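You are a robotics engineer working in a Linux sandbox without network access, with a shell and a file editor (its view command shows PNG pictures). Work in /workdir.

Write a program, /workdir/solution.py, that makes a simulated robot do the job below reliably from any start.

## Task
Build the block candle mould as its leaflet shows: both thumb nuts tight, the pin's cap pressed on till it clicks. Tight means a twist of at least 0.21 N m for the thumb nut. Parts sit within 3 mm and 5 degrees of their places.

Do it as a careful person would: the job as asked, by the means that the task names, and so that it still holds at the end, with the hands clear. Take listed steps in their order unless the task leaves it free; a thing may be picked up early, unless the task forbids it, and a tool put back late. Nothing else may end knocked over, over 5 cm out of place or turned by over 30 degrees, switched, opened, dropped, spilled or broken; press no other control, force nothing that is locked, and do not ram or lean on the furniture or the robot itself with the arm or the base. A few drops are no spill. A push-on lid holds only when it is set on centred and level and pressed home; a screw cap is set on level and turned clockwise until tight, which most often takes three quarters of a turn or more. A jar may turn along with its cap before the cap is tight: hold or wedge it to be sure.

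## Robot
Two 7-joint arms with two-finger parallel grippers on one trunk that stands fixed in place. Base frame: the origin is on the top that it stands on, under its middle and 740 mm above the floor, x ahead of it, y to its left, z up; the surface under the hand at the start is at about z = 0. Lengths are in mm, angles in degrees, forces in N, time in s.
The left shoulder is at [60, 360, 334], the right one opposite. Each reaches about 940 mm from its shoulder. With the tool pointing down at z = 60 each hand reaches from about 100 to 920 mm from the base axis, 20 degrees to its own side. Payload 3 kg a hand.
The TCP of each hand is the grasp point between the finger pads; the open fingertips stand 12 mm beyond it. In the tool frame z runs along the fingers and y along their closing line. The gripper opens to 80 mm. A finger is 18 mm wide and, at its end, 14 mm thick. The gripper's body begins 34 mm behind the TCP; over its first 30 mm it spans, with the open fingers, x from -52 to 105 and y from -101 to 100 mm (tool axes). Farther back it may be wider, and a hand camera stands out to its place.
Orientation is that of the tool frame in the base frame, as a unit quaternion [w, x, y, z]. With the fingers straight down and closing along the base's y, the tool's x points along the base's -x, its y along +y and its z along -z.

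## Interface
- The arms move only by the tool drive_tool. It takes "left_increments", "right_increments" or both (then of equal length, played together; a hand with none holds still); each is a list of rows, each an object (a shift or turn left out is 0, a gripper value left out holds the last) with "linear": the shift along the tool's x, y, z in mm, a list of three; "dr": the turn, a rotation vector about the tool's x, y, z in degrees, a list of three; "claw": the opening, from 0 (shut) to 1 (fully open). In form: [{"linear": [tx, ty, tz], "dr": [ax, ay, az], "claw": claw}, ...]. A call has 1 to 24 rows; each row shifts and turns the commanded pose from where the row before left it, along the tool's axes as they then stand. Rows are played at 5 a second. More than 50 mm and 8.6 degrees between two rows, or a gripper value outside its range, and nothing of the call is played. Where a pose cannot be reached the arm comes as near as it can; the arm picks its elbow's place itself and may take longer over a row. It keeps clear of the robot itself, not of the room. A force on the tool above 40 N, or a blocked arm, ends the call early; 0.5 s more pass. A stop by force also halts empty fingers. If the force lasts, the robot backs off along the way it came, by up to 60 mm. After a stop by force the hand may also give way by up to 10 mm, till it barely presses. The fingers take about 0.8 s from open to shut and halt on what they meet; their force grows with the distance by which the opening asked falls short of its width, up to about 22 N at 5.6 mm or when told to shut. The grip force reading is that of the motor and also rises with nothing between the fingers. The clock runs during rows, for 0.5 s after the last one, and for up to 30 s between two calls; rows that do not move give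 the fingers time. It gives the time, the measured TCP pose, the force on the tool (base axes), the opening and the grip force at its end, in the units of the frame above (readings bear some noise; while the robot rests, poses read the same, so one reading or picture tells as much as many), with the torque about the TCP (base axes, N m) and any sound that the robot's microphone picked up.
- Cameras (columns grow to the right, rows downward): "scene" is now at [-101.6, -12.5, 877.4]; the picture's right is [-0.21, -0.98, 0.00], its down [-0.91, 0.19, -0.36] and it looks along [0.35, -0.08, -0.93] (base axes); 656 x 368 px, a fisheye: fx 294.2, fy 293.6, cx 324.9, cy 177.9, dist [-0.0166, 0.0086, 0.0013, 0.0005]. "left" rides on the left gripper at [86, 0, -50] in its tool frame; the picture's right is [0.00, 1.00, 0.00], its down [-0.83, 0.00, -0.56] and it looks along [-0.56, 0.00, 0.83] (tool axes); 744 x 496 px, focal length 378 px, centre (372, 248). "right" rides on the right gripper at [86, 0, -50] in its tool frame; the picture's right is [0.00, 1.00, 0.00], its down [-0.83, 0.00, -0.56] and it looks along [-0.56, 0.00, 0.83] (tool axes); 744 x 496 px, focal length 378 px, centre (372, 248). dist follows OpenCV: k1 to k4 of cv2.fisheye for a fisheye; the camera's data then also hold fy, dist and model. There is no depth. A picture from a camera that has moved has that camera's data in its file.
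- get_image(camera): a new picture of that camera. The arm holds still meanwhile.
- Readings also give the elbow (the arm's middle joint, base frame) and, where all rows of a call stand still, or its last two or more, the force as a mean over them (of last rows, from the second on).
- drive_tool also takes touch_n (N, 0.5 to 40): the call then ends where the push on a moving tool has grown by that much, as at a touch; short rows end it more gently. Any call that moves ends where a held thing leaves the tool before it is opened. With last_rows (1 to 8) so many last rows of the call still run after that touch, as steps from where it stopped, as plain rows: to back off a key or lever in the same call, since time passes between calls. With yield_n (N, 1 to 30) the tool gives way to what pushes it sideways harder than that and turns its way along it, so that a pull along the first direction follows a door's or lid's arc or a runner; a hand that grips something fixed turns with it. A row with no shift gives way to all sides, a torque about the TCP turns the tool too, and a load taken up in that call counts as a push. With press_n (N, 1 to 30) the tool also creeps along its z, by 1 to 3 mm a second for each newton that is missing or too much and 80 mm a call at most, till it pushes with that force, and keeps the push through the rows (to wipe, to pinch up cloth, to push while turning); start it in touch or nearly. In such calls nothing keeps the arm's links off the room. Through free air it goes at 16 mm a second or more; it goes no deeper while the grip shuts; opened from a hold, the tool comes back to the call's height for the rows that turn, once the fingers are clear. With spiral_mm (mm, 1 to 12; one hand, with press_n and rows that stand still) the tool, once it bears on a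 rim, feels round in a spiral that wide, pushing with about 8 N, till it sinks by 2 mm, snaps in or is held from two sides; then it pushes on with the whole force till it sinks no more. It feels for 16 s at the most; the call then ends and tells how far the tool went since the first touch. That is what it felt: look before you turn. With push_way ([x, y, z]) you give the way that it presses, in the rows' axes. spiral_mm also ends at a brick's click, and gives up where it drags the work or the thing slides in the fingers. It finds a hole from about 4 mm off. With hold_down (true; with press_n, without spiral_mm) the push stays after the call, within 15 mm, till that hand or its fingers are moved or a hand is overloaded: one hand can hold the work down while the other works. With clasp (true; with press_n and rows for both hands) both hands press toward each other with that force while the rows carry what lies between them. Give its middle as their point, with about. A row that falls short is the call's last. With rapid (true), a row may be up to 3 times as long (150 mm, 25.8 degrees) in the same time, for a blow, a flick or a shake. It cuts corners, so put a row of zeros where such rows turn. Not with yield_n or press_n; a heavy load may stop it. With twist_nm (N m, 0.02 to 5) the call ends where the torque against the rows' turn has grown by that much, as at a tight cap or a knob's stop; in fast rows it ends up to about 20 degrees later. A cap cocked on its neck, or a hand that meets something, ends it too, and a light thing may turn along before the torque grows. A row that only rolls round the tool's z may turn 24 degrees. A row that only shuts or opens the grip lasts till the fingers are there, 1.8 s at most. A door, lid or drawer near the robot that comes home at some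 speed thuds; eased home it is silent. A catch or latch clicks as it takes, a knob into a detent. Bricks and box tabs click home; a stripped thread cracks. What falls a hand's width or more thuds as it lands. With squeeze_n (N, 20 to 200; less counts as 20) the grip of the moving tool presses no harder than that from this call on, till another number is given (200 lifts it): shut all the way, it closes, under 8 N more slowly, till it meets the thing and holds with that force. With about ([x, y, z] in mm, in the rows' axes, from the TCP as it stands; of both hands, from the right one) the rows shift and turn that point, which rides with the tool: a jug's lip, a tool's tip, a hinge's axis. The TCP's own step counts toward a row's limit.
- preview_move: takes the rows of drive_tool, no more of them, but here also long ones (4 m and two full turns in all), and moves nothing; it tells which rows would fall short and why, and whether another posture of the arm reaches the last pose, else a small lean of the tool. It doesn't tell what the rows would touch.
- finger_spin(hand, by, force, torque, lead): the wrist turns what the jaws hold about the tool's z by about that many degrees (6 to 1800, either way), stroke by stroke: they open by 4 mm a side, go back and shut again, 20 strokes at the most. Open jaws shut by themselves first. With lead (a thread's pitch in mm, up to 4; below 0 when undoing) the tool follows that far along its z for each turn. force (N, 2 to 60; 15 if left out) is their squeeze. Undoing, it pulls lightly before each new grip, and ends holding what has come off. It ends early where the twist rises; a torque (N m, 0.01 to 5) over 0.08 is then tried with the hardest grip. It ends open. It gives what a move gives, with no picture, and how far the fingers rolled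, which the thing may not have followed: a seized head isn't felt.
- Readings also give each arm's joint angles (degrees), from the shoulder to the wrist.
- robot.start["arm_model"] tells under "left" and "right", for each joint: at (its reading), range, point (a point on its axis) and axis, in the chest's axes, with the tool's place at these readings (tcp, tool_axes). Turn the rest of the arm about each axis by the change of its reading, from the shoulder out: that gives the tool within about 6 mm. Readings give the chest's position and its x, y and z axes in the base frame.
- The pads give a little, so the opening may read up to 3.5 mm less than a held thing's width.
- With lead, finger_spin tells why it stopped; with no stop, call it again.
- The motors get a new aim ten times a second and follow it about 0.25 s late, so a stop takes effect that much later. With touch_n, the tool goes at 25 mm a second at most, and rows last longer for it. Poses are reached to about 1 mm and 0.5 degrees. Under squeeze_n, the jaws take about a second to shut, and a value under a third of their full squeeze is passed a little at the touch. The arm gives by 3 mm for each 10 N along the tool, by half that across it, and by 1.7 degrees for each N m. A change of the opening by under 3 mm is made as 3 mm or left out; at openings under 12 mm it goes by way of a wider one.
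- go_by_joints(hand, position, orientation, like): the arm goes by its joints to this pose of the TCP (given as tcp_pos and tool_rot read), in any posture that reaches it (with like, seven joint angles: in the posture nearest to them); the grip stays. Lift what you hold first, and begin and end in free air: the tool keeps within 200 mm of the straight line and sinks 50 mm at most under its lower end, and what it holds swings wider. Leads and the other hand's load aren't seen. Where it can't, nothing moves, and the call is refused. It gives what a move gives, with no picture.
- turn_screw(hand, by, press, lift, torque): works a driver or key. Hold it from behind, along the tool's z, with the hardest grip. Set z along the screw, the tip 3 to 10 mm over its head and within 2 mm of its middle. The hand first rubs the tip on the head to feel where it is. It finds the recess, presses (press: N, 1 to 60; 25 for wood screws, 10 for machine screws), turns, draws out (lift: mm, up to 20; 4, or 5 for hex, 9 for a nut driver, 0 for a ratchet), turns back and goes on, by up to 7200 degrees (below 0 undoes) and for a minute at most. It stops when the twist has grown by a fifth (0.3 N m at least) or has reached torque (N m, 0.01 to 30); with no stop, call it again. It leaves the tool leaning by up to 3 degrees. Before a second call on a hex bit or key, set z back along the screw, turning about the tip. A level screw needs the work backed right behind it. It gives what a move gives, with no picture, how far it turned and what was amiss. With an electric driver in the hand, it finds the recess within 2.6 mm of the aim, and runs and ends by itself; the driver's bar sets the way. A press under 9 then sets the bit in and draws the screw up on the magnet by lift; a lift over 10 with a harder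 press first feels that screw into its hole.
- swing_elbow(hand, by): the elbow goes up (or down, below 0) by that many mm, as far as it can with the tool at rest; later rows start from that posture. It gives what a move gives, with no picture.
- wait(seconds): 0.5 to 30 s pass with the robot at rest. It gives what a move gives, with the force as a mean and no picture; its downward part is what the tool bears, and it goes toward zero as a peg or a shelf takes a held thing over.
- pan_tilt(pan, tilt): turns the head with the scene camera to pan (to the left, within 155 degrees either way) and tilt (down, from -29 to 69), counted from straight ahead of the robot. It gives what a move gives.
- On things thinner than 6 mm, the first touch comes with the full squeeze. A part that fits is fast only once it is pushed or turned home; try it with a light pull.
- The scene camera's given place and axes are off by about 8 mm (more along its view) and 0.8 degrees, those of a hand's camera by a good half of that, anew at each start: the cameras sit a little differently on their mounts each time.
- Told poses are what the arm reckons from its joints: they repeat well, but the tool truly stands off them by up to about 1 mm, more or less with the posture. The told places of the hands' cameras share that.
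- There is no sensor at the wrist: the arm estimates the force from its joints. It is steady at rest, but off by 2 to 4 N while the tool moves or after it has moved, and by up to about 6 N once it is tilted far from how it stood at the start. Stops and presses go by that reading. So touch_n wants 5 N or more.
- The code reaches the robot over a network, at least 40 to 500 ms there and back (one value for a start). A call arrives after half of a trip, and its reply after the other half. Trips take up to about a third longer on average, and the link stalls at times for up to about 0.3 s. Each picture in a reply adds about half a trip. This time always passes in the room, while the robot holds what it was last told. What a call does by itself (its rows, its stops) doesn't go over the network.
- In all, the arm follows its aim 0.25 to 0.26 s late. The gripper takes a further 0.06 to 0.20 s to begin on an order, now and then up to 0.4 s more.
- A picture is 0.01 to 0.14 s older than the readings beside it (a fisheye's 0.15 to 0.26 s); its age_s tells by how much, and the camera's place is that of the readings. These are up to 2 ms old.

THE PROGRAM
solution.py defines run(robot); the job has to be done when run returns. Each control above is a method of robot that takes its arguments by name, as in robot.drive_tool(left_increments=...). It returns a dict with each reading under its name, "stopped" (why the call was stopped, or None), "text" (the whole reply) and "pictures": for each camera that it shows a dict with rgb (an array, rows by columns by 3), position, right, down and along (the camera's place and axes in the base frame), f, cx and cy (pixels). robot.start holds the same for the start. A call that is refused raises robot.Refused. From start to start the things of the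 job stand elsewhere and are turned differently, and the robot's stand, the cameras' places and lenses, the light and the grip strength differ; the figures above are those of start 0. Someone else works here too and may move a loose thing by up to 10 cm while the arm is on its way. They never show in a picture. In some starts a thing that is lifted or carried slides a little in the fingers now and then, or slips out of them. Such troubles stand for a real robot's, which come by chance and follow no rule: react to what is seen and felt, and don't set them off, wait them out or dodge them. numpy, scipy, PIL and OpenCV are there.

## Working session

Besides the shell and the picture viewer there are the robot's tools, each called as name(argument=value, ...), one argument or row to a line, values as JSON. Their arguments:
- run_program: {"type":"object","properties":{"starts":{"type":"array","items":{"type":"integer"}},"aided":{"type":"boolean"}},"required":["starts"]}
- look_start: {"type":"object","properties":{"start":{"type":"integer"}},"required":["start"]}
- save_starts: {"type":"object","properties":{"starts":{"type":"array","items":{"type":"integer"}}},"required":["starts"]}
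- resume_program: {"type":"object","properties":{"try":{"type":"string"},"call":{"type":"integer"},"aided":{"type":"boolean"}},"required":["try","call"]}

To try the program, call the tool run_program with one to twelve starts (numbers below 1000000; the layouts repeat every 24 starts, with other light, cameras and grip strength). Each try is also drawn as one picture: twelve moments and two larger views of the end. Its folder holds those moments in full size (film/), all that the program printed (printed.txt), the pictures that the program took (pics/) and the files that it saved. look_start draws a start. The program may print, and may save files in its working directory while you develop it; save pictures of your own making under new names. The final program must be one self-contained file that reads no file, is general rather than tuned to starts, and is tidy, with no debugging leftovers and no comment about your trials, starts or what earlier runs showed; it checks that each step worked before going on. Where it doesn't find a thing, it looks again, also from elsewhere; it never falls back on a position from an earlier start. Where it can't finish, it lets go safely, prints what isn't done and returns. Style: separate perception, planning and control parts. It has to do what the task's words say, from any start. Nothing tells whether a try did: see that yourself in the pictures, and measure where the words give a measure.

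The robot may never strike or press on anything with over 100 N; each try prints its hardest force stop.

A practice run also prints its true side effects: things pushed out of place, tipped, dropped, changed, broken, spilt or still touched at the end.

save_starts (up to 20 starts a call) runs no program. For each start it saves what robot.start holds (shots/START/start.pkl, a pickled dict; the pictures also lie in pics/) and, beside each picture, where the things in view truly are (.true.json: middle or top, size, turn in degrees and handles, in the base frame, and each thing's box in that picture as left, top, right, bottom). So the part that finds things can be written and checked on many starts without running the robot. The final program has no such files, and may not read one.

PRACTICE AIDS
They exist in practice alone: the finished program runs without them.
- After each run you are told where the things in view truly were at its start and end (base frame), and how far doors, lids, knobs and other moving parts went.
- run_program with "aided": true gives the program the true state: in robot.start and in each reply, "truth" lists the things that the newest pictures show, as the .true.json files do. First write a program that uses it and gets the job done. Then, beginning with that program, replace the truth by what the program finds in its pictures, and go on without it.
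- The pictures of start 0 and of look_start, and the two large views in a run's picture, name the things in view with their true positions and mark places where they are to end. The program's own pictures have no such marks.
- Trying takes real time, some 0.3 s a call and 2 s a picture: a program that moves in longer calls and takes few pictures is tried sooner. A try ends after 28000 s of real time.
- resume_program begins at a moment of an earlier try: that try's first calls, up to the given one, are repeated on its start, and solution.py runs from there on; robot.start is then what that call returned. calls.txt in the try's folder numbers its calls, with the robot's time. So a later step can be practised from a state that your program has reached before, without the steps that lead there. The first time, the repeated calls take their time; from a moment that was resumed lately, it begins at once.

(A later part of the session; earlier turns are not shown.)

```bash
cd /workdir; awk '/^51 image/{f=1} f' runs/060_start217/log.txt | cut -c1-190 | head -190
```

```text
51 image right
   track 13 pad [51] d [ 0.29 -0.    0.08 -0.09 -0.02 -0.17] z 310.3 sup 0.74 92
  SLID [ 0.47 -0.08 -0.21 -0.3   1.12  0.14]
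REFUSED go_by_joints {'hand': 'right', 'position': [274.1553427956264, -675.4650960705549, 338.9372748149957], 'orientation': [-0.2521847334445407, 0.36126959431052, 0.8481729606727338, 0.29
52 106s go_by r 0  p [ 126.8 -659.1  294.6] z [0.14 0.73] F [-2.  -0.5  1.2] M [-0.09  0.01 -0.35] w 44.0 [  19   29 -110  134   24  108   -5]  
REFUSED go_by_joints {'hand': 'right', 'position': [274.1553427956264, -675.4650960705549, 338.9372748149957], 'orientation': [-0.2521847334445407, 0.36126959431052, 0.8481729606727338, 0.29
53 107s go_by r 0  p [ 175.6 -670.2  298.3] z [-0.02  0.77] F [0.9 0.5 1.2] M [-0.28  0.06 -0.15] w 34.1 [  20   19 -100  128   19  108  -10] stopped (right hand): the held thing left the to
## Trouble: the right arm was stopped: stopped (right hand): the held thing left the tool; the commanded pose is now the measured one.
## The pad is no longer in the fingers.
54 110s go_by r 0  p [ 329.8 -585.3  342.6] z [-0.52  0.62] F [ 0.2 -1.   0.6] M [ 0.16  0.03 -0.11] w 0.0 [  5   2 -49 118   6 115  -9]  
55 112s go_by r 0  p [ 391.4 -430.6  509.1] z [-0.56 -0.  ] F [-0.4 -1.6  0.6] M [ 0.3  -0.11 -0.11] w 0.0 [ -4 -16  -4 108  -6 122  -9]  
56 113s drive r 1  p [ 391.4 -430.9  508.8] z [-0.56 -0.  ] F [-0.5 -1.5  0.8] M [ 0.29 -0.13 -0.1 ] w 0.0   
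57 image right
58 115s go_by r 0  p [390.4 -60.2 508.4] z [-0.56 -0.01] F [ 0.7 -1.2  0. ] M [ 0.18  0.09 -0.18] w 0.0 [ 13  -2  20  94  20 116  36]  
59 116s drive r 1  p [391.1 -61.  508.5] z [-0.56  0.  ] F [ 0.3 -1.1  0.1] M [ 0.17 -0.09 -0.13] w 0.0   
60 image right
   track 14 base [57, 60] d [ 1.62  0.98  1.18 -0.01  0.01 -0.05] z 1.2 sup 0.86 1073
   track 15 rack [57, 60] d [ 0.14 -0.11  0.05 -0.    0.01 -0.01] z 0.1 sup 0.78 476
   track 16 rack [57, 60] d [ 0.14 -0.12  0.07 -0.01  0.02 -0.  ] z 0.1 sup 0.78 476
   track 17 frame [57, 60] d [-0.6  -0.01 -0.23 -0.    0.   -0.02] z 11.8 sup 0.9 491
   track 18 bar [57, 60] d [-0.21  0.03 -0.06 -0.    0.    0.01] z 11.9 sup 0.9 251
   track 19 nut [57, 60] d [-0.36 -0.25 -0.2   0.   -0.    0.  ] z -0.2 sup 0.89 145
   track 20 nut [57, 60] d [-0.26 -0.03 -0.29 -0.    0.    0.  ] z -0.3 sup 0.9 144
   track 21 cap [57, 60] d [-0.09 -0.06 -0.16 -0.   -0.   -0.  ] z -0.2 sup 0.99 97
61 120s go_by r 0  p [ 470.1 -458.6  405.1] z [-0.44  0.31] F [-0.5 -1.   1. ] M [ 0.17 -0.13 -0.14] w 0.0 [-12  -4  -6 111   9 105  19]  
62 122s go_by r 0  p [ 190.1 -710.1  308.7] z [-0.19  0.52] F [-0.1  0.4 -1.3] M [-0.04 -0.08 -0.16] w 0.0 [-54  -7 -16 128  -1  93   2]  
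63 123s drive r 1  p [ 191.2 -709.9  309. ] z [-0.2   0.52] F [-0.5  0.5 -1.5] M [-0.01 -0.08 -0.2 ] w 0.0   
64 image right
65 126s go_by r 0  p [  99.9 -672.1  301.4] z [-0.21 -0.  ] F [0.5 0.7 2. ] M [-0.04  0.02 -0.07] w 0.0 [-77 -40   0 160 -13  63 -71]  
66 127s drive r 1  p [ 100.1 -672.1  301.4] z [-0.21 -0.  ] F [0.5 0.8 1.9] M [-0.04  0.02 -0.07] w 0.0   
67 image right
68 131s go_by r 0  p [ 235.1 -620.1  302.1] z [0.16 0.13] F [-2.3 -1.8 -0.7] M [ 0.02 -0.28  0.12] w 0.0 [-62 -40   0 160  13  64  72]  
69 132s drive r 1  p [ 235.  -620.1  302. ] z [0.16 0.13] F [-2.2 -1.6 -0.5] M [ 0.   -0.26  0.11] w 0.0   
70 image right
71 136s go_by r 0  p [ 141.9 -579.5  295.3] z [-0.05  0.13] F [ 1.1 -0.6  0.7] M [-0.02  0.04  0.05] w 0.0 [-115  -70   41  165   34   88  -35]  
72 137s drive r 1  p [ 142.  -579.6  295.5] z [-0.05  0.13] F [ 1.1 -0.7  0.8] M [-0.01  0.05  0.05] w 0.0   
73 image right
   track 22 pad [64, 67, 70, 73] d [  0.6    0.81  -0.83   0.     0.   -13.9 ] z -0.8 sup 0.09 606
   track 23 pad [64, 67, 70, 73] d [ 0.45  2.06 -1.59  4.98 -2.3  -0.  ] z 22.7 sup 0.97 486
   track 24 pad [64, 67, 70, 73] d [ 0.12  0.82  1.65 -4.96 -2.28 -0.  ] z 22.8 sup 0.94 486
   track 25 pad [64, 67, 70, 73] d [-0.98  1.88 -4.23 15.56 -2.29 -0.23] z 22.8 sup 0.97 486
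   track 26 pad [64, 67, 70, 73] d [  3.72  -5.78   4.14  -6.14 -12.29 -10.61] z 22.9 sup 0.94 486
   track 27 pad [64, 67, 70, 73] d [  0.18   2.12  -2.27   4.93 -12.83  -0.5 ] z 22.7 sup 0.97 486
   track 28 pad [64, 67, 70, 73] d [  1.11   2.31  -4.13   4.95 -12.83  -0.5 ] z 22.7 sup 0.97 486
   track 29 pad [64, 67, 70, 73] d [  2.92  -1.09   2.86  -4.91 -12.81   0.51] z 22.8 sup 0.94 486
   track 30 pad [64, 67, 70, 73] d [ -1.65  -1.49   7.31 -19.72  -9.46  -7.28] z 23.9 sup 0.72 458
   track 31 pad [64, 67, 70, 73] d [  0.86  -1.62   7.06 -16.14   8.91  -0.09] z 24.3 sup 0.68 481
   track 32 pad [64, 67, 70, 73] d [-2.46 -5.68  8.06 -3.59 17.97 14.36] z 24.0 sup 0.72 474
   track 33 pad [64, 67, 70, 73] d [ -6.68   2.02  -6.34  15.28  -3.82 -11.34] z 22.9 sup 0.97 486
   track 34 pad [64, 67, 70, 73] d [-0.82 -4.39  9.11 -5.99 19.81  9.53] z 23.2 sup 0.62 568
   track 35 pad [64, 67, 70, 73] d [ -8.13  -2.34  -5.56  15.28  -3.8  -11.35] z 22.8 sup 0.97 486
   track 36 pad [64, 67, 70, 73] d [-2.71  3.51 -7.31 24.31  8.59  1.98] z 22.5 sup 0.86 486
   track 37 pad [64, 67, 70, 73] d [  2.86  -1.93   7.33 -15.44  -8.83  -5.64] z 24.4 sup 0.62 524
   track 38 pad [64, 67, 70, 73] d [  3.72  -3.82  -6.42  -9.29 -20.31   8.01] z 22.2 sup 0.75 462
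  SEEK pad [ 210.6 -705.    22.8   75.5  -59.3  -59.1] 0.94 None [0.94, 0.94, 0.94, 0.94]
## The pad is found 45 mm from where it was thought to be, tilted by 90 degrees.
MOVE pad right at [ 0.   15.   20.39] lean 30 drop 0 cost 3.5 to [ 380.46 -413.07   18.18] base
74 152s drive r 2  p [ 142.  -579.6  295.4] z [-0.05  0.13] F [ 1.3 -0.7  0.8] M [-0.01  0.06  0.05] w 61.7   
75 155s go_by r 0  p [ 191.2 -709.6  329.8] z [0.84 0.21] F [ 1.6 -1.1  3.6] M [-0.19  0.43  0.27] w 61.7 [-88 -20  -7 148  54  83  49]  
76 156s drive r 1  p [ 191.4 -709.3  330. ] z [0.84 0.21] F [ 1.5 -1.4  3.8] M [-0.18  0.44  0.3 ] w 61.7   
77 preview_move every row is in reach
78 image right
   track 39 pad [78] d [-0.35 -0.02  0.21  0.07  0.19  0.06] z 23.0 sup 0.89 56
79 162s drive r 21  p [ 189.6 -707.8  101.3] z [0.84 0.21] F [ 0.  -0.7  1.9] M [-0.2   0.26 -0.03] w 61.7 [-83  15  -8 148  67  68  18]  
80 image right
   track 40 pad [78, 80] d [-0.15 -1.5   0.24  0.03  0.71  0.08] z 21.5 sup 0.9 112
81 164s drive r 5  p [ 191.6 -707.7   60.9] z [0.84 0.22] F [-0.9 -2.1  1.2] M [-0.07  0.23  0.07] w 61.7   
82 image right
   track 41 pad [78, 80, 82] d [-0.14 -1.95  0.22 -0.05  0.77  0.09] z 21.1 sup 0.84 168
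   track 42 pad [78, 80, 82] d [-0.18 -2.52  1.37 -3.04  0.81  0.02] z 20.5 sup 0.87 168
83 167s drive r 8 {'touch_n': 9} p [ 191.  -707.9   35. ] z [0.84 0.22] F [ 0.6 -1.6  3.4] M [-0.02  0.42  0.19] w 61.7 [-86  28  -5 142  71  65  10]  
84 169s drive r 2  p [ 191.  -707.9   35.1] z [0.84 0.22] F [ 0.7 -1.5  3.3] M [-0.04  0.39  0.2 ] w 43.7   
  gripped 43.7
85 171s drive r 6  p [ 190.9 -707.4   62.6] z [0.84 0.22] F [ 1.3 -1.4 -1.1] M [-0.02  0.26  0.1 ] w 43.7   
86 173s drive r 5  p [ 191.5 -708.   102.1] z [0.84 0.21] F [ 0.4 -1.4  0.1] M [-0.14  0.34  0.19] w 43.7   
87 176s drive r 13  p [ 191.7 -708.8  329.4] z [0.84 0.21] F [ 1.4 -0.3  1.1] M [-0.2   0.4   0.03] w 43.7 [-86 -20  -8 148  54  83  50]  
88 image right
   track 43 pad [88] d [-0.57  0.06 -0.14 -0.   -0.26 -0.03] z 316.5 sup 0.85 47
89 180s go_by r 0  p [ 322.2 -783.9  298.8] z [0.55 0.42] F [-1.   0.   0.3] M [-0.17 -0.12 -0.32] w 43.7 [-44   3 -28 124  43  77  63]  
90 182s go_by r 0  p [ 555.2 -750.3  363.5] z [0.12 0.06] F [-2.9 -1.5  0.1] M [-0.06 -0.23  0.11] w 43.7 [ 18  25 -68  98  32  72  77]  
91 184s go_by r 0  p [ 509.1 -541.4  285.7] z [-0.32 -0.11] F [ 0.  -4.4 -2.2] M [ 0.4  -0.06 -0.13] w 43.7 [ 65  43 -94 121  27  79  89]  
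92 186s go_by r 0  p [ 390.5 -402.8  330.2] z [-0.34 -0.36] F [ 1.5 -0.9 -2.5] M [ 0.14  0.2  -0.09] w 43.7 [ 108   63 -117  142   23   86   98]  
93 187s drive r 1  p [ 390.5 -402.8  330.1] z [-0.34 -0.36] F [ 1.5 -1.  -2.3] M [ 0.16  0.2  -0.09] w 43.7   
94 preview_move every row is in reach
95 image right
   track 44 pad [95] d [ 1.03  0.07 -0.07  0.01 -0.47 -0.08] z 309.8 sup 0.87 47
  SLID [-0.06  0.63  0.97 -0.49  5.63  0.42]
   track 45 base [95] d [-0.16  0.1  -0.   -0.   -0.    0.  ] z -0.0 sup 1.0 1
96 193s drive r 21  p [ 388.9 -404.2   98. ] z [-0.35 -0.36] F [-0.9 -0.3  0.4] M [ 0.14 -0.23  0.14] w 43.7 [ 94  57 -78 151  46  57 103]  
97 image right
   track 46 pad [97] d [-1.22 -0.06  0.02 -0.01  0.04  0.01] z 75.5 sup 0.96 46
   track 47 base [95, 97] d [-0.41 -0.41  0.69 -0.06  0.05  0.07] z 0.7 sup 0.85 508
   track 48 base [95, 97] d [-0.42 -0.45  0.69 -0.09  0.08  0.1 ] z 0.7 sup 0.85 507
98 196s drive r 8  p [ 392.5 -403.5   57.6] z [-0.41 -0.42] F [-0.5 -1.2 -0.6] M [ 0.27 -0.13  0.04] w 25.7 [ 88  61 -69 146  46  57 106] stopped in row 8 (right hand): the held thing left t
## Trouble: the right hand was stopped: stopped in row 8 (right hand): the held thing left the tool; the commanded pose is now the measured one.
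## The pad is no longer in the fingers.
99 198s drive r 5  p [ 389.3 -403.    98.4] z [-0.35 -0.37] F [ 2.6 -1.3 -1.2] M [ 0.01  0.2  -0.1 ] w 0.0   
100 201s drive r 13  p [ 390.6 -402.3  330.1] z [-0.35 -0.36] F [ 2.   1.1 -1.9] M [0.03 0.24 0.07] w 0.0 [ 109   62 -117  142   22   86   99]  
101 204s go_by r 0  p [ 394.5 -518.   300.1] z [-0.67 -0.03] F [-0.2  0.5 -0.4] M [0.07 0.04 0.01] w 0.0 [ 71  45 -99 127  14  97  72]  
102 206s go_by r 0  p [ 358.7 -645.6  332. ] z [-0.64  0.33] F [0.7 1.7 0.5] M [-0.08 -0.13 -0.1 ] w 0.0 [ 33  25 -81 111   5 107  48]  
103 208s go_by r 0  p [ 409.1 -541.8  362.8] z [-0.68  0.3 ] F [ 0.3 -0.7  0.6] M [ 0.21 -0.08 -0.22] w 0.0 [ 17   5 -45 110   0 114  19]  
104 210s go_by r 0  p [ 391.7 -430.6  509. ] z [-0.56 -0.  ] F [ 0.8 -1.1  0. ] M [ 0.15 -0.13 -0.03] w 0.0 [ -4 -16  -4 108  -6 122  -9]  
105 211s drive r 1  p [ 391.8 -430.7  508.9] z [-0.56  0.  ] F [ 0.9 -1.1 -0.3] M [ 0.16 -0.1  -0.03] w 0.0   
106 image right
107 214s go_by r 0  p [391.5 -60.4 508.4] z [-0.56  0.  ] F [ 0.  -0.1 -0.9] M [ 0.09 -0.22 -0.03] w 0.0 [ 13  -2  19  94  20 116  36]  
108 215s drive r 1  p [391.4 -60.4 508.3] z [-0.56  0.  ] F [ 0.6 -0.2 -0.9] M [ 0.1  -0.17 -0.04] w 0.0   
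109 image right
   track 49 base [106, 109] d [ 1.2   1.09  1.12 -0.01  0.01 -0.01] z 1.1 sup 0.85 1074
   track 50 rack [106, 109] d [ 0.28 -0.13  0.16 -0.    0.    0.02] z 0.2 sup 0.8 476
   track 51 rack [106, 109] d [ 0.28 -0.14  0.19 -0.01  0.01  0.03] z 0.2 sup 0.8 476
   track 52 frame [106, 109] d [-0.6  -0.06 -0.12 -0.    0.    0.02] z 11.9 sup 0.86 486
   track 53 bar [106, 109] d [-0.34 -0.06  0.12  0.   -0.    0.01] z 12.1 sup 0.89 249
   track 54 nut [106, 109] d [-0.17 -0.24 -0.09  0.    0.    0.  ] z -0.1 sup 0.88 145
   track 55 nut [106, 109] d [ 0.04 -0.15 -0.24  0.    0.    0.  ] z -0.2 sup 0.9 144
   track 56 cap [106, 109] d [-0.04 -0.18 -0.09 -0.   -0.   -0.  ] z -0.1 sup 0.96 98
110 218s go_by r 0  p [ 435.4 -408.5  308.6] z [-0.56  0.08] F [ 1.7 -2.8  0.3] M [ 0.29  0.08 -0.12] w 0.0 [  5  -6 -12 127  -1  93   1]  
111 219s drive r 1  p [ 435.6 -408.1  308.7] z [-0.55  0.07] F [ 2.  -1.6 -0.1] M [ 0.16  0.04 -0.03] w 0.0   
112 image right
113 222s go_by r 0  p [ 360.1 -470.5  302.3] z [-0.1  -0.18] F [ 0.3  0.2 -0.2] M [0.02 0.03 0.07] w 0.0 [-16 -39   2 159 -12  63 -72]  
114 222s drive r 1  p [ 360.1 -470.5  302.1] z [-0.1  -0.18] F [ 0.3  0.5 -0.1] M [0.   0.02 0.06] w 0.0   
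115 image right
116 227s go_by r 0  p [ 376.7 -327.3  301.8] z [-0.04  0.2 ] F [-0.1 -0.7  0.1] M [ 0.06 -0.01 -0.01] w 0.0 [ -1 -39   1 159  14  63  70]  
117 228s drive r 1  p [ 376.8 -327.3  301.9] z [-0.04  0.2 ] F [-0.1 -0.9  0.1] M [ 0.07 -0.01 -0.02] w 0.0   
118 image right
119 230s go_by r 0  p [ 297.9 -390.7  295.6] z [-0.14  0.02] F [-1.2  0.3  1.2] M [-0.1  -0.17  0.07] w 0.0 [ 37 -68 -40 164 -33  87  33]  
120 231s drive r 1  p [ 297.9 -390.5  295.7] z [-0.14  0.02] F [-1.3  0.2  1. ] M [-0.09 -0.18  0.07] w 0.0   
121 image right
   track 57 base [112, 115, 118, 121] d [ 0.01  0.02  0.18  0.   -0.03 -0.04] z 0.2 sup 0.89 2030
   track 58 pad [112, 115, 118, 121] d [0. 0. 0. 0. 0. 0.] z 0.0 sup 0.0 0
   track 59 pad [112, 115, 118, 121] d [-0.06 -0.92  1.43 -5.34 -0.71  0.07] z 18.6 sup 0.77 524
  SEEK pad [ 383.  -412.9   18.6   -1.7   -6.7  136.4] 0.82 base [0.0, 0.82]
## The pad is found 16 mm from where it was thought to be, tilted by 5 degrees.
   track 60 pin [112, 115, 118, 121] d [-0.57  0.8  -0.34 -0.21  0.18  0.  ] z 4.8 sup 0.85 324
   track 61 pad [112, 115, 118, 121] d [-0.   -0.01  0.01 -0.01 -0.01 -0.01] z 18.6 sup 0.77 524
   track 62 pad [112, 115, 118, 121] d [ 0.02 -0.08  0.01 -0.39 -0.03  0.04] z 18.6 sup 0.77 524
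MOVE pad right at [ 0.   15.   20.39] lean 30 drop 0 cost 4.0 to [ 382.3  -413.48   17.18] base
122 238s drive r 2  p [ 297.9 -390.5  295.7] z [-0.14  0.02] F [-1.4  0.   1.1] M [-0.07 -0.19  0.06] w 61.7   
123 240s go_by r 0  p [ 304.6 -396.4  327.6] z [-0.1   0.42] F [-2.2 -1.3  0.8] M [ 0.1 -0.3 -0.3] w 61.7 [ -3 -51 -20 161   8  81  54]  
124 242s go_by r 0  p [ 377.2 -465.2  329.5] z [0.36 0.62] F [-1.8  1.   2. ] M [-0.39 -0.07 -0.12] w 61.7 [-38 -35  -3 157  46  74  77]  
125 243s drive r 1  p [ 377.2 -465.2  329.5] z [0.36 0.62] F [-1.9  1.   1.9] M [-0.38 -0.08 -0.13] w 61.7   
126 preview_move every row is in reach
127 image right
   track 63 base [127] d [ 0.04  0.27 -0.09 -0.   -0.   -0.01] z -0.1 sup 0.97 459
   track 64 pad [127] d [-0.09 -0.08 -0.11 -0.01  0.05 -0.03] z 18.2 sup 0.79 112
   track 65 pad [127] d [-0.31 -0.16 -2.1  -0.6   2.27  0.  ] z 16.3 sup 0.79 112
128 249s drive r 21  p [ 375.1 -464.5  101.5] z [0.36 0.62] F [0.5 1.6 1.3] M [-0.22  0.17 -0.1 ] w 61.7 [-32   3  -3 160  70  50  41]  
129 image right
   track 66 base [127, 129] d [-0.46  0.39  0.38 -0.06 -0.02 -0.04] z 0.4 sup 0.9 863
   track 67 pad [127, 129] d [ 0.12 -0.07 -0.43  0.06  0.22 -0.13] z 18.4 sup 0.76 238
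   track 68 pad [127, 129] d [ 0.19  0.02 -0.91  0.55  0.56 -0.07] z 17.9 sup 0.8 235
130 252s drive r 6  p [ 370.1 -424.2   61.5] z [0.39 0.43] F [-0.4 -2.6  2.1] M [-0.08 -0.01 -0.03] w 61.7   
131 image right
   track 69 base [127, 129, 131] d [-0.41  0.4   0.35 -0.08 -0.06 -0.01] z 0.3 sup 0.91 1175
   track 70 pad [127, 129, 131] d [ 0.   -0.   -0.07  0.11  0.23 -0.  ] z 18.7 sup 0.72 352
   track 71 pad [127, 129, 131] d [-0.14  0.08 -0.11  0.47  0.93  0.04] z 18.7 sup 0.73 353
132 255s drive r 8 {'touch_n': 9} p [ 370.3 -424.7   36.9] z [0.38 0.43] F [-0.5  0.   2.7] M [-0.06  0.05  0.05] w 61.7 [-23  12   5 160 102  32  14]  
133 256s drive r 2  p [ 370.2 -424.7   37. ] z [0.38 0.43] F [-0.7  0.   3. ] M [-0.06  0.03  0.06] w 44.0   
  gripped 44.0
134 258s drive r 6  p [ 369.8 -424.8   62.1] z [0.38 0.43] F [-0.8 -0.2  0. ] M [-0.08 -0.11  0.05] w 44.0   
135 260s drive r 6  p [ 376.7 -464.2  101.8] z [0.36 0.63] F [-0.8  0.4  1.4] M [-0.25 -0.04 -0.1 ] w 44.0   
136 263s drive r 13  p [ 376.3 -462.8  329.2] z [0.35 0.63] F [ 0.3 -0.4 -1.4] M [ 0.18  0.14 -0.1 ] w 43.7 [-38 -35  -3 157  46  74  78]  
137 image right
   track 72 pad [137] d [-0.19 -0.17  0.09  0.02  0.15 -0.25] z 315.7 sup 0.67 91
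138 268s go_by r 0  p [ 392.  -402.3  330.2] z [-0.34 -0.36] F [ 0.  -1.4 -0.9] M [0.2  0.05 0.08] w 43.7 [  5 -24  -1 142 -20  85 -36]  
139 268s drive r 1  p [ 392.  -402.3  330. ] z [-0.34 -0.36] F [ 0.1 -1.3 -0.8] M [0.2  0.05 0.08] w 43.7   
140 preview_move every row is in reach
141 image right
   track 73 pad [141] d [-0.21 -0.1  -0.13 -0.   -0.11  0.09] z 310.2 sup 0.54 92
  SLID [-0.21  0.33  0.47  0.11 -1.09  0.17]
   track 74 base [141] d [-0.02 -0.07 -0.27  0.02 -0.   -0.04] z -0.3 sup 0.95 289
142 274s drive r 21  p [ 390.7 -403.    97. ] z [-0.34 -0.37] F [-0.8 -0.5  0.6] M [ 0.03 -0.22  0.05] w 43.7 [  3   5  -2 153 -29  48 -22]  
143 image right
   track 75 pad [143] d [ 0.   -0.18  0.03  0.    0.13  0.02] z 76.6 sup 0.57 92
  SLID [ 0.67 -0.11 -0.06 -0.17 -0.85  0.05]
   track 76 base [141, 143] d [-0.05 -0.6   0.44  0.04 -0.01  0.01] z 0.4 sup 0.88 602
144 277s drive r 8  p [ 392.8 -402.3   56.2] z [-0.36 -0.38] F [-0.1 -1.5  0.1] M [ 0.2  -0.08 -0.09] w 43.7 [  3  13  -3 150 -32  44 -18]  
145 image right
   track 77 pad [145] d [ 0.08 -0.02  0.02  0.   -0.04 -0.05] z 36.3 sup 0.73 92
   track 78 base [141, 143, 145] d [-0.14 -0.59  0.47  0.05  0.02  0.  ] z 0.5 sup 0.89 886
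146 279s drive r 3  p [ 393.3 -401.6   47.4] z [-0.36 -0.39] F [ 0.3 -2.1  1.8] M [ 0.3  -0.16  0.07] w 43.7   
147 image right
   track 79 pad [147] d [ 0.05 -0.03  0.05  0.01 -0.   -0.02] z 27.7 sup 0.72 92
   track 80 base [143, 145, 147] d [-0.17 -0.61  0.42  0.05  0.03  0.  ] z 0.4 sup 0.94 841
148 282s drive r 4  p [ 392.7 -401.    42.8] z [-0.35 -0.39] F [ 1.7  0.  -1.8] M [-0.01  0.24  0.  ] w 43.7   
149 283s drive r 4  p [ 393.4 -400.8   40.3] z [-0.36 -0.39] F [ 0.8 -1.5 -1.2] M [ 0.14  0.14 -0.13] w 43.7  stopped in row 4 (right hand): the force on the tool passed its limit at 40 N (t
  probe short 3.5
150 291s drive r 2 {'press_n': 8, 'spiral_mm': 2.5, 'push_way': [-0.5232342155345955, 0.0032131656533813968, 0.8521828625713971]} p [ 393.7 -401.2   36.6] z [-0.38 -0.4 ] F [ 0.8 -1.1 -0.6] 
  SPIRAL [-1.88 -0.45  3.2  -0.39  1.85  0.4 ]
151 292s drive r 2 {'touch_n': 7} p [ 393.8 -401.2   36.6] z [-0.38 -0.4 ] F [ 0.8 -1.7 -0.2] M [ 0.21  0.24 -0.1 ] w 43.7  stopped in row 2 (right hand): the force on the tool changed by as
  down -0.7
```

```bash
cd /workdir; cat src/80_job.py
```

```text
# ================================================================================================
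# The job
# ================================================================================================

TIGHT = 0.21  # N m
PATIENCE = 9.0  # the effort after which a step is given up; each try counts 0.3, and its trouble more
GRIP_PUSH = 23.0  # the hardest push on the cap through the grip; the fingers slip on it beyond that


class Builder:
    """Goes through the leaflet's steps, checks each, and tries again where one did not work."""

    def __init__(self, robot, start):
        self.link, self.scene, self.arms = Link(robot), Scene(), {}
        for side in ARM_COSTS:
            model = ArmModel(start['arm_model'][side], np.array(start['chest position']))
            told_mount = inverse(tool_pose(start, side)) @ camera_pose(start['pictures'][side])
            self.arms[side] = Arm(self.link, side, model, told_mount)
        self.planner = Planner(self.scene, {side: arm.model for side, arm in self.arms.items()})
        self.pilot = Pilot(self.arms, self.planner)
        self.lookout = Lookout(self.scene, self.planner, self.pilot)
        self.seats, self.effort, self.upset = [], Counter(), False

    @property
    def grip(self):
        return next((arm.grip for arm in self.arms.values() if arm.grip), None)

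    def build(self):
        if not self.seats:
            self.pilot.begin()
            self.lookout.survey()
            self.seats = leaflet_steps(*self.scene.all_of(BASE))
            checkpoint(self, 'survey')
        make_room = functools.partial(self.make_room, self.planner.elbow_room(self.seats[0].on))
        for chore in (make_room, self.clear_the_way) * (not self.seats[0].part):
            with contextlib.suppress(GivenUp):
                while not self.attempt(chore):
                    pass
        while seat := self.next_seat():
            self.attempt(self.advance, seat)
            checkpoint(self, seat)

    def next_seat(self):
        """The seat that is due, or None. Both nuts go on their studs before either is tightened."""
        due = [seat for seat in self.seats if not seat.done and not self.can_wait(seat)]
        return min(due, key=lambda seat: (seat.kind is not due[0].kind, bool(seat.part)), default=None)

    def can_wait(self, seat):
        """Whether a nut has been tried so often that the rest of the job is better done without it."""
        return seat.kind is NUT and self.effort[self.advance, seat] > PATIENCE

    def attempt(self, action, *arguments):
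        """Makes one try at something, or else the look round that trouble has called for. Gives whether it is done.

        A way that the robot refused is just planned anew.
        """
        task = action, *arguments
        if self.effort[task] > PATIENCE:
            raise GivenUp('one step has failed too often')
        try:
            if self.upset:
                self.recover()
                return False
            self.effort[task] += 0.3
            action(*arguments)
            return True
        except Trouble as trouble:
            print(f'Trouble: {trouble}.')
            if self.pilot.route:
                self.planner.refused += [self.pilot.route] * trouble.blame
            self.effort[task] += trouble.weight or 0.3 * self.upset
            self.upset |= not isinstance(trouble, Refusal)
            return False

    def recover(self):
        """Takes the hand clear, finds whatever has moved or fallen, and notes which seats have lost their parts."""
        self.withdraw()
        self.lookout.look_round(self.seats)
        for seat in self.seats:
            if seat.part and seat.misfit(seat.part) > 2:
                print(f'The {seat.kind.name} is no longer in its place.')
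                seat.part, seat.fast = None, False
        self.upset = False

    def withdraw(self):
        for arm in self.arms.values():
            if arm.has_lost_part:
                thing, arm.grip = arm.grip.thing, None
                print(f'The {thing.kind.name} is no longer in the fingers.')
                thing.put(upright(*arm.tool[:2, 3]))
                thing.astray = True
                self.scene.things.append(thing)
        self.pilot.leave()

    def wind_up(self):
        """Sets down what is still in a hand, parks the arms, and tells what isn't done."""
        for step in (self.withdraw, self.put_away, self.withdraw, self.pilot.park):
            try:
                step()
            except Trouble as trouble:
                print(f'Trouble: {trouble}.')
        undone = [f'the {seat.kind.name} is not {"fast" if seat.part else "in its place"}'
                  for seat in self.seats if not seat.done] if self.seats else ['nothing is built']
        print(f'Not done: {", ".join(undone)}.' if undone else 'The mould is built.')

    def clear_the_way(self):
        """Moves the small parts that the mould would shut in, or that lie too near the robot for their last move."""
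        for kind in (NUT, CAP):
            seats = [seat for seat in self.seats if seat.kind is kind]
            filled = self.seats[:self.seats.index(seats[0])]
            for thing in [self.grip.thing] if self.grip else self.scene.all_of(kind):
                if thing.kind is kind and (self.grip or not self.planner.direct(thing, seats, None, filled)):
                    move = self.planner.relay(thing, seats, self.grip, filled)
                    if move:
                        self.carry_out(move)

    def advance(self, seat):
        """Does the next thing toward having a part in a seat, and fast."""
        if self.grip and (seat.part or self.grip.thing.kind is not seat.kind):
            self.put_away()
        elif seat.part:
            (self.tighten if seat.kind is NUT else self.push_home)(seat)
        elif not self.accept(seat):
            self.bring_nearer(seat)
            self.accept(seat)

    def spare(self, kind):
        return [thing for thing in self.scene.all_of(kind) if all(thing is not seat.part for seat in self.seats)]

    def accept(self, seat):
        """Counts a seat as filled if the pictures have shown a part well in it."""
        for thing in self.spare(seat.kind):
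            if seat.misfit(thing) <= 1:
                seat.part, thing.place, thing.on = thing, inverse(seat.on.pose) @ thing.anchor, seat.on
        return seat.part is not None

    def bring_nearer(self, seat):
        """Moves a part to a seat or toward it: the one in the hand, else one that is out of place, else any."""
        spare = [self.grip.thing] if self.grip else self.spare(seat.kind)
        loose = [thing for thing in spare if not self.grip and not thing.on]
        strays = [thing for thing in spare if thing.fallen or apart(thing.pose, seat.pose) < 30
                  or thing in loose and not self.planner.can_take(thing, self.scene.clutter(thing))]
        for things in (strays, [thing for thing in spare if thing not in strays]):
            move = self.planner.move(things, [seat], self.grip)
            if move:
                return self.carry_out(move)
            if any(self.drag_out(thing) or self.rake_out(thing) for thing in things if thing in loose):
                self.effort[self.advance, seat] += 1
                return
        if not self.seats[0].part and not self.grip:
            self.make_room(self.planner.elbow_room(seat.on, 360))
        raise NoWay(f'neither arm has a way to take the {seat.kind.name} to its place')

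    def drag_out(self, thing):
        """Slides a part that no hand can take into the open with the fingertips. Gives whether there was a way."""
        step, access = self.planner.drag(thing) or (None, None)
        if access:
            log('DRAG', thing.kind.name, thing.middle.round(), step.round())
            arm, _, _ = self.reach(thing, access)
            self.track_down(thing, arm.drag(step))
        return bool(access)

    def rake_out(self, thing):
        """Pushes a part into the open with the bar, while that can still be had. Gives whether there was a way."""
        bar, = self.scene.all_of(BAR)
        move = None if thing is bar or any(seat.fast for seat in self.seats) else self.planner.rake(thing, bar)
        if move is None:
            return False
        for seat in self.seats[::-1]:
            if seat.part and seat.kind is NUT:
                nut, seat.part = seat.part, None
                return self.lay_aside(nut) or self.rake_out(thing)
            if seat.part is bar:
                seat.part = None
        log('RAKE', thing.kind.name, thing.middle.round(), move.seat.sweep.round())
        arm = self.ready(move.bring.side)
        self.fetch(arm, move)
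        self.pilot.enter(move.bring)
        arm.glide(move.bring.above)
        self.lookout.confirm([arm.look()], thing)
        behind = move.seat.pose @ move.twin @ inverse(arm.grip.pose)
        arm.glide(shift(z=18) @ behind)
        arm.glide(behind, pace=4, touch_n=9)
        arm.drive(along(move.seat.sweep)(behind), touch_n=15)
        thing.put(shift(*(arm.tool - behind)[:2, 3] - 4 * unit(move.seat.sweep[:2])) @ thing.pose)
        self.pilot.leave()
        return True

    def track_down(self, thing, step=(0, 0, 0)):
        """Takes the hand away from a part that has slid by about a step or toppled, and looks where it is."""
        thing.put(shift(*step) @ thing.pose)
        thing.astray = True
        self.pilot.leave()
        self.lookout.hunt(thing, self.seats)

    def put_away(self):
        """Sets down the part in the hand, if there is one."""
        if self.grip:
            self.lay_aside(self.grip.thing)

    def lay_aside(self, thing):
        planner = self.planner
        move = (planner.direct(thing, planner.free_spots(thing), self.grip)
                or planner.direct(thing, planner.bare_spots(thing), self.grip) or planner.tip_over(thing, self.grip))
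        if move is None:
            raise NoWay(f'there is no place to set the {thing.kind.name} down')
        self.carry_out(move)

    def carry_out(self, move):
        log('MOVE', move.thing.kind.name, move.bring.side, 'at', move.hold.pose[:3, 3], 'lean', round(tilt_of(move.hold.pose @ FINGERS_DOWN)),
            'drop', move.drop, 'cost', round(move.cost, 1), 'to', move.seat.pose[:3, 3], move.seat.on and move.seat.on.kind.name)
        arm = self.ready(move.bring.side)
        if not arm.grip:
            self.fetch(arm, move)
            if arm.grip.hold is not move.hold:
                return self.carry_out(self.planner.move([move.thing], [move.seat], arm.grip) or move)
        self.pilot.enter(move.bring)
        if move.seat.on:
            self.fit_in(arm, move)
        else:
            self.set_down(arm, move)
        self.let_go(arm, move)

    def ready(self, side):
        """An arm, with its camera calibrated on the nearer of the large things."""
        arm = self.arms[side]
        if not arm.calibrated:
            large = self.scene.all_of(BASE) + self.scene.all_of(RACK)
            self.lookout.calibrate(arm, min(large, key=lambda thing: apart(thing.pose, shift(*arm.model.shoulder))))
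        return arm

    def come_down(self, arm, route, thing):
        """Takes the open hand down a route to a thing, and follows the thing in pictures on the way."""
        planned, views = inverse(thing.pose), []
        for pose in (route.above, route.lifted, route.work):
            views.append(arm.look())
            self.lookout.confirm(views, thing)
            aim = shift(*(thing.pose @ planned @ pose)[:3, 3] - pose[:3, 3]) @ pose
            if thing.kind.period:
                aim = turned_like(aim, yaw_of(thing.pose @ planned))
            if pose is route.work:
                arm.glide(aim, pace=4, touch_n=9)
            else:
                arm.glide(aim)
        return views

    def fetch(self, arm, move):
        thing = move.thing
        arm.open(opening_for(move.hold, True))
        self.pilot.enter(move.fetch)
        self.come_down(arm, move.fetch, thing)
        arm.shut()
        log('  gripped', arm.opening)
        if abs(arm.opening - move.hold.width + 1.3) > 2.8:
            width = arm.opening
            arm.open(opening_for(move.hold, True))
            raise Trouble(f'the fingers closed to {width:.0f} mm on the {thing.kind.name}')
        held = inverse(arm.tool) @ thing.pose
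        if thing.kind is NUT and thing.on:
            Wrench(arm, thing.pose, opening_for(move.hold, False)).undo()
        arm.grip = Grip(arm.side, thing, move.hold, held, arm.opening)
        self.scene.things.remove(thing)
        self.pilot.leave()
        arm.look()

    def hover(self, arm, move):
        """Brings a part over its seat by sight. Gives the tool's pose with the part in the seat."""
        seat, route, views, aside = move.seat, move.bring, [arm.look()], []
        marks = [seat.on, *(guide.part for guide in seat.guides)]

        def home():
            pose = arm.grip.pose
            if not seat.kind.period:
                pose = pose @ turn(z=yaw_of(inverse(route.work @ pose) @ seat.pose @ move.twin))
            return seat.mouth @ move.twin @ inverse(pose)

        self.lookout.confirm(views, *marks)
        if marks[-1].kind is PIN:  # the part hides the pin's tip, so the hand looks past it from both sides
            arm.glide(route.above)
            for step in (28, -28):
                arm.drive([*between(arm.tool, route.above @ shift(y=step), 10), route.above @ shift(y=step)])
                aside.append(arm.look())
        for height in (None, seat.depth + 15, seat.depth + 6):
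            arm.glide(route.above if height is None else shift(z=height) @ home(), pace=12 if height is None else 6)
            views = [*views[-2:], arm.look()]
            self.lookout.confirm([*aside, *views], *marks)
        return home()

    def fit_in(self, arm, move):
        """Leads a part into its seat, feeling for the way in if it is held up, and down to its place."""
        seat, home, clicks = move.seat, self.hover(arm, move), self.link.clicks
        corners, level = seat.kind.shape.corners, home[2, 3]
        foot = carry(arm.grip.pose @ inverse(move.twin), corners[corners[:, 2] < 4.5] * bool(seat.kind.period))
        arm.glide(shift(z=seat.depth + 1.5) @ home, pace=2)
        arm.approach(shift(z=seat.depth + 1.5) @ home, foot)
        self.probe(arm, level + max(seat.depth - 4.5, -0.5), 3.5 if seat.kind is CAP else 2.5)
        if seat.kind is BAR:  # it has taken the pin's tip, and now goes over the studs
            over_studs = seat.pose @ inverse(seat.mouth) @ home
            arm.drive(between(arm.tool, shift(z=arm.tool[2, 3] - level) @ over_studs, 1))
            self.probe(arm, level + seat.depth - 10.5, 2.5)
        for force in (7, 12):
            arm.sink(level + (move.drop or -3), 3 if move.drop > 5 else 1.5, touch_n=force)
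            left = arm.tool[2, 3] - level - move.drop
            log('  down', round(left, 1))
            if left <= (3.5 if seat.kind is CAP else 2):
                break
        else:
            arm.grip.stops += 1
            if arm.grip.stops < 2 or seat.kind not in RACKED:  # else it is let go, and the pictures tell how it sits
                raise Trouble(f'the {seat.kind.name} stopped {left:.0f} mm above its place')
        if seat.kind is CAP:
            if self.link.clicks == clicks:
                arm.press(level - 2.5, GRIP_PUSH)
            seat.fast = self.link.clicks > clicks

    @staticmethod
    def probe(arm, height, reach):
        """Takes a part through the mouth of its seat, and feels round for it if the part is held up."""
        short = arm.sink(height)
        log('  probe short', round(short, 1))
        if short > 1.8:
            before = arm.tool  # dev
            arm.feel(reach, 8)
            log('  SPIRAL', as_step(inverse(before) @ arm.tool))
            if arm.tool[2, 3] - height > 2.5:
                raise Trouble(f'the {arm.grip.thing.kind.name} is held up at the mouth of its place')

    def set_down(self, arm, move):
        route = move.bring
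        arm.glide(route.above)
        arm.glide(route.lifted)
        arm.sink(route.work[2, 3] - 1, 3, touch_n=7)

    def let_go(self, arm, move):
        thing, seat = move.thing, move.seat
        arm.open(opening_for(move.hold, False))
        arm.grip = None
        thing.put(seat.mouth, seat.on)
        self.scene.things.append(thing)
        if seat.on and thing.kind is BAR:  # a step on the studs can hold it up
            arm.jog()
        if seat.tilt is not None:  # it comes to rest by itself
            return self.track_down(thing)
        self.look_back(arm, thing)
        log('  sits', as_step(inverse(seat.pose) @ thing.pose))

    def look_back(self, arm, thing):
        """Takes the hand away, and checks from two heights how a thing was left. Gives the pictures."""
        try:
            self.pilot.leave('above')
            views = [arm.look()]
            self.pilot.leave()
            views.insert(0, arm.look())
            self.lookout.confirm(views, thing)
        except Trouble:
            thing.astray = True
            raise
        for pin in self.scene.all_of(PIN):
            if thing.kind in RACKED and thing.on and pin.on is thing.on:
                self.lookout.confirm_upright(views, pin)
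        return views

    def reach(self, part, access):
        """Takes a hand to a part that stays on its ground. Gives the arm, its opening and its latest pictures."""
        if access is None:
            raise NoWay(f'neither arm has room to work on the {part.kind.name}')
        hold, route = access
        log('ACCESS', route.side, round(tilt_of(hold.pose @ FINGERS_DOWN)), round(route.cost, 1))
        arm, opening = self.ready(route.side), opening_for(hold, False) if hold.width else 0
        arm.open(opening)
        self.pilot.enter(route)
        return arm, opening, self.come_down(arm, route, part.on or part)

    def make_room(self, places):
        """Slides the empty base to the best of some places that a hand can take it to, in as many grips as needed."""
        base = self.seats[0].on
        for step in (np.subtract(place, (*base.pose[:2, 3], 0)) for place in places):
            if np.linalg.norm(step) < 7:
                return
            access = self.planner.access(base, base.pose, BASE.holds, along(step))
            if access:
                self.slide(base, step, access)
                return self.make_room(places)

    def slide(self, base, step, access):
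        arm, opening, _ = self.reach(base, access)
        arm.shut()
        log('  gripped', arm.opening, step)
        before = base.pose
        base.put(shift(*arm.haul(step)) @ before)
        arm.open(opening)
        self.look_back(arm, base)
        if (base.pose - before)[:3, 3] @ unit(step) < 3:
            raise Trouble('the base did not slide')

    def wrench(self, seat, angle):
        """Takes a hand to a nut that sits on its stud, for strokes through an angle."""
        access = self.planner.access(seat.part, shift(z=-THREAD) @ seat.pose, NUT.holds,
                                     lambda work: stroke_poses(seat.pose, work, angle)[1:])
        arm, opening, views = self.reach(seat.part, access)
        self.lookout.gauge(views, seat)
        return Wrench(arm, seat.pose, opening)

    def tighten(self, seat):
        """Screws down a nut, and checks its twist, its height and how many strokes it took."""
        wrench = self.wrench(seat, STROKE)
        felt = wrench.tighten(seat, TIGHT + 0.04)
        gap = self.lookout.gauge(self.look_back(wrench.arm, seat.on), seat)
        if felt and seat.strokes < 0.76 * STROKES and self.effort[self.free_bar] < 2:
            return self.free_bar()
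        if gap > 3 or not felt:
            raise Trouble(f'a nut stands {gap:.1f} mm over the bar and {"took" if felt else "did not take"} its twist')
        seat.fast = True

    def free_bar(self):
        """Eases the nuts and jogs the bar down off the step on the studs."""
        print('A nut has come to bear too soon.')
        self.effort[self.free_bar] += 1
        for seat in self.seats:
            if seat.part and seat.strokes:
                wrench, seat.fast = self.wrench(seat, -STROKE), False
                for _ in range(3):
                    wrench.stroke(-STROKE)
                    seat.strokes -= 1
                self.pilot.leave()
        bar, = self.scene.all_of(BAR)
        arm, _, _ = self.reach(bar, self.planner.access(bar, bar.pose, BAR.holds))
        arm.jog()
        self.pilot.leave()

    def push_home(self, seat):
        """Presses with the shut fingers on a cap that sits on the pin, till it clicks."""
        clicks = self.link.clicks
        arm, _, _ = self.reach(seat.part, self.planner.access(seat.part, seat.part.pose, CAP_PUSHES))
        level = arm.tool[2, 3] - 4
        arm.sink(level - 1)
        arm.press(level - 4, 36)
        self.pilot.leave()
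        seat.fast = self.link.clicks > clicks
        if not seat.fast:
            raise Trouble('the cap did not click')


def run(robot):
    builder = Builder(robot, robot.start)
    try:
        builder.build()
    except (Impasse, Trouble) as reason:
        print(f'Giving up: {reason}.')
    except (ArithmeticError, LookupError, ValueError) as error:
        print(f'Giving up: a reckoning failed with {error!r}.')
    builder.wind_up()
```

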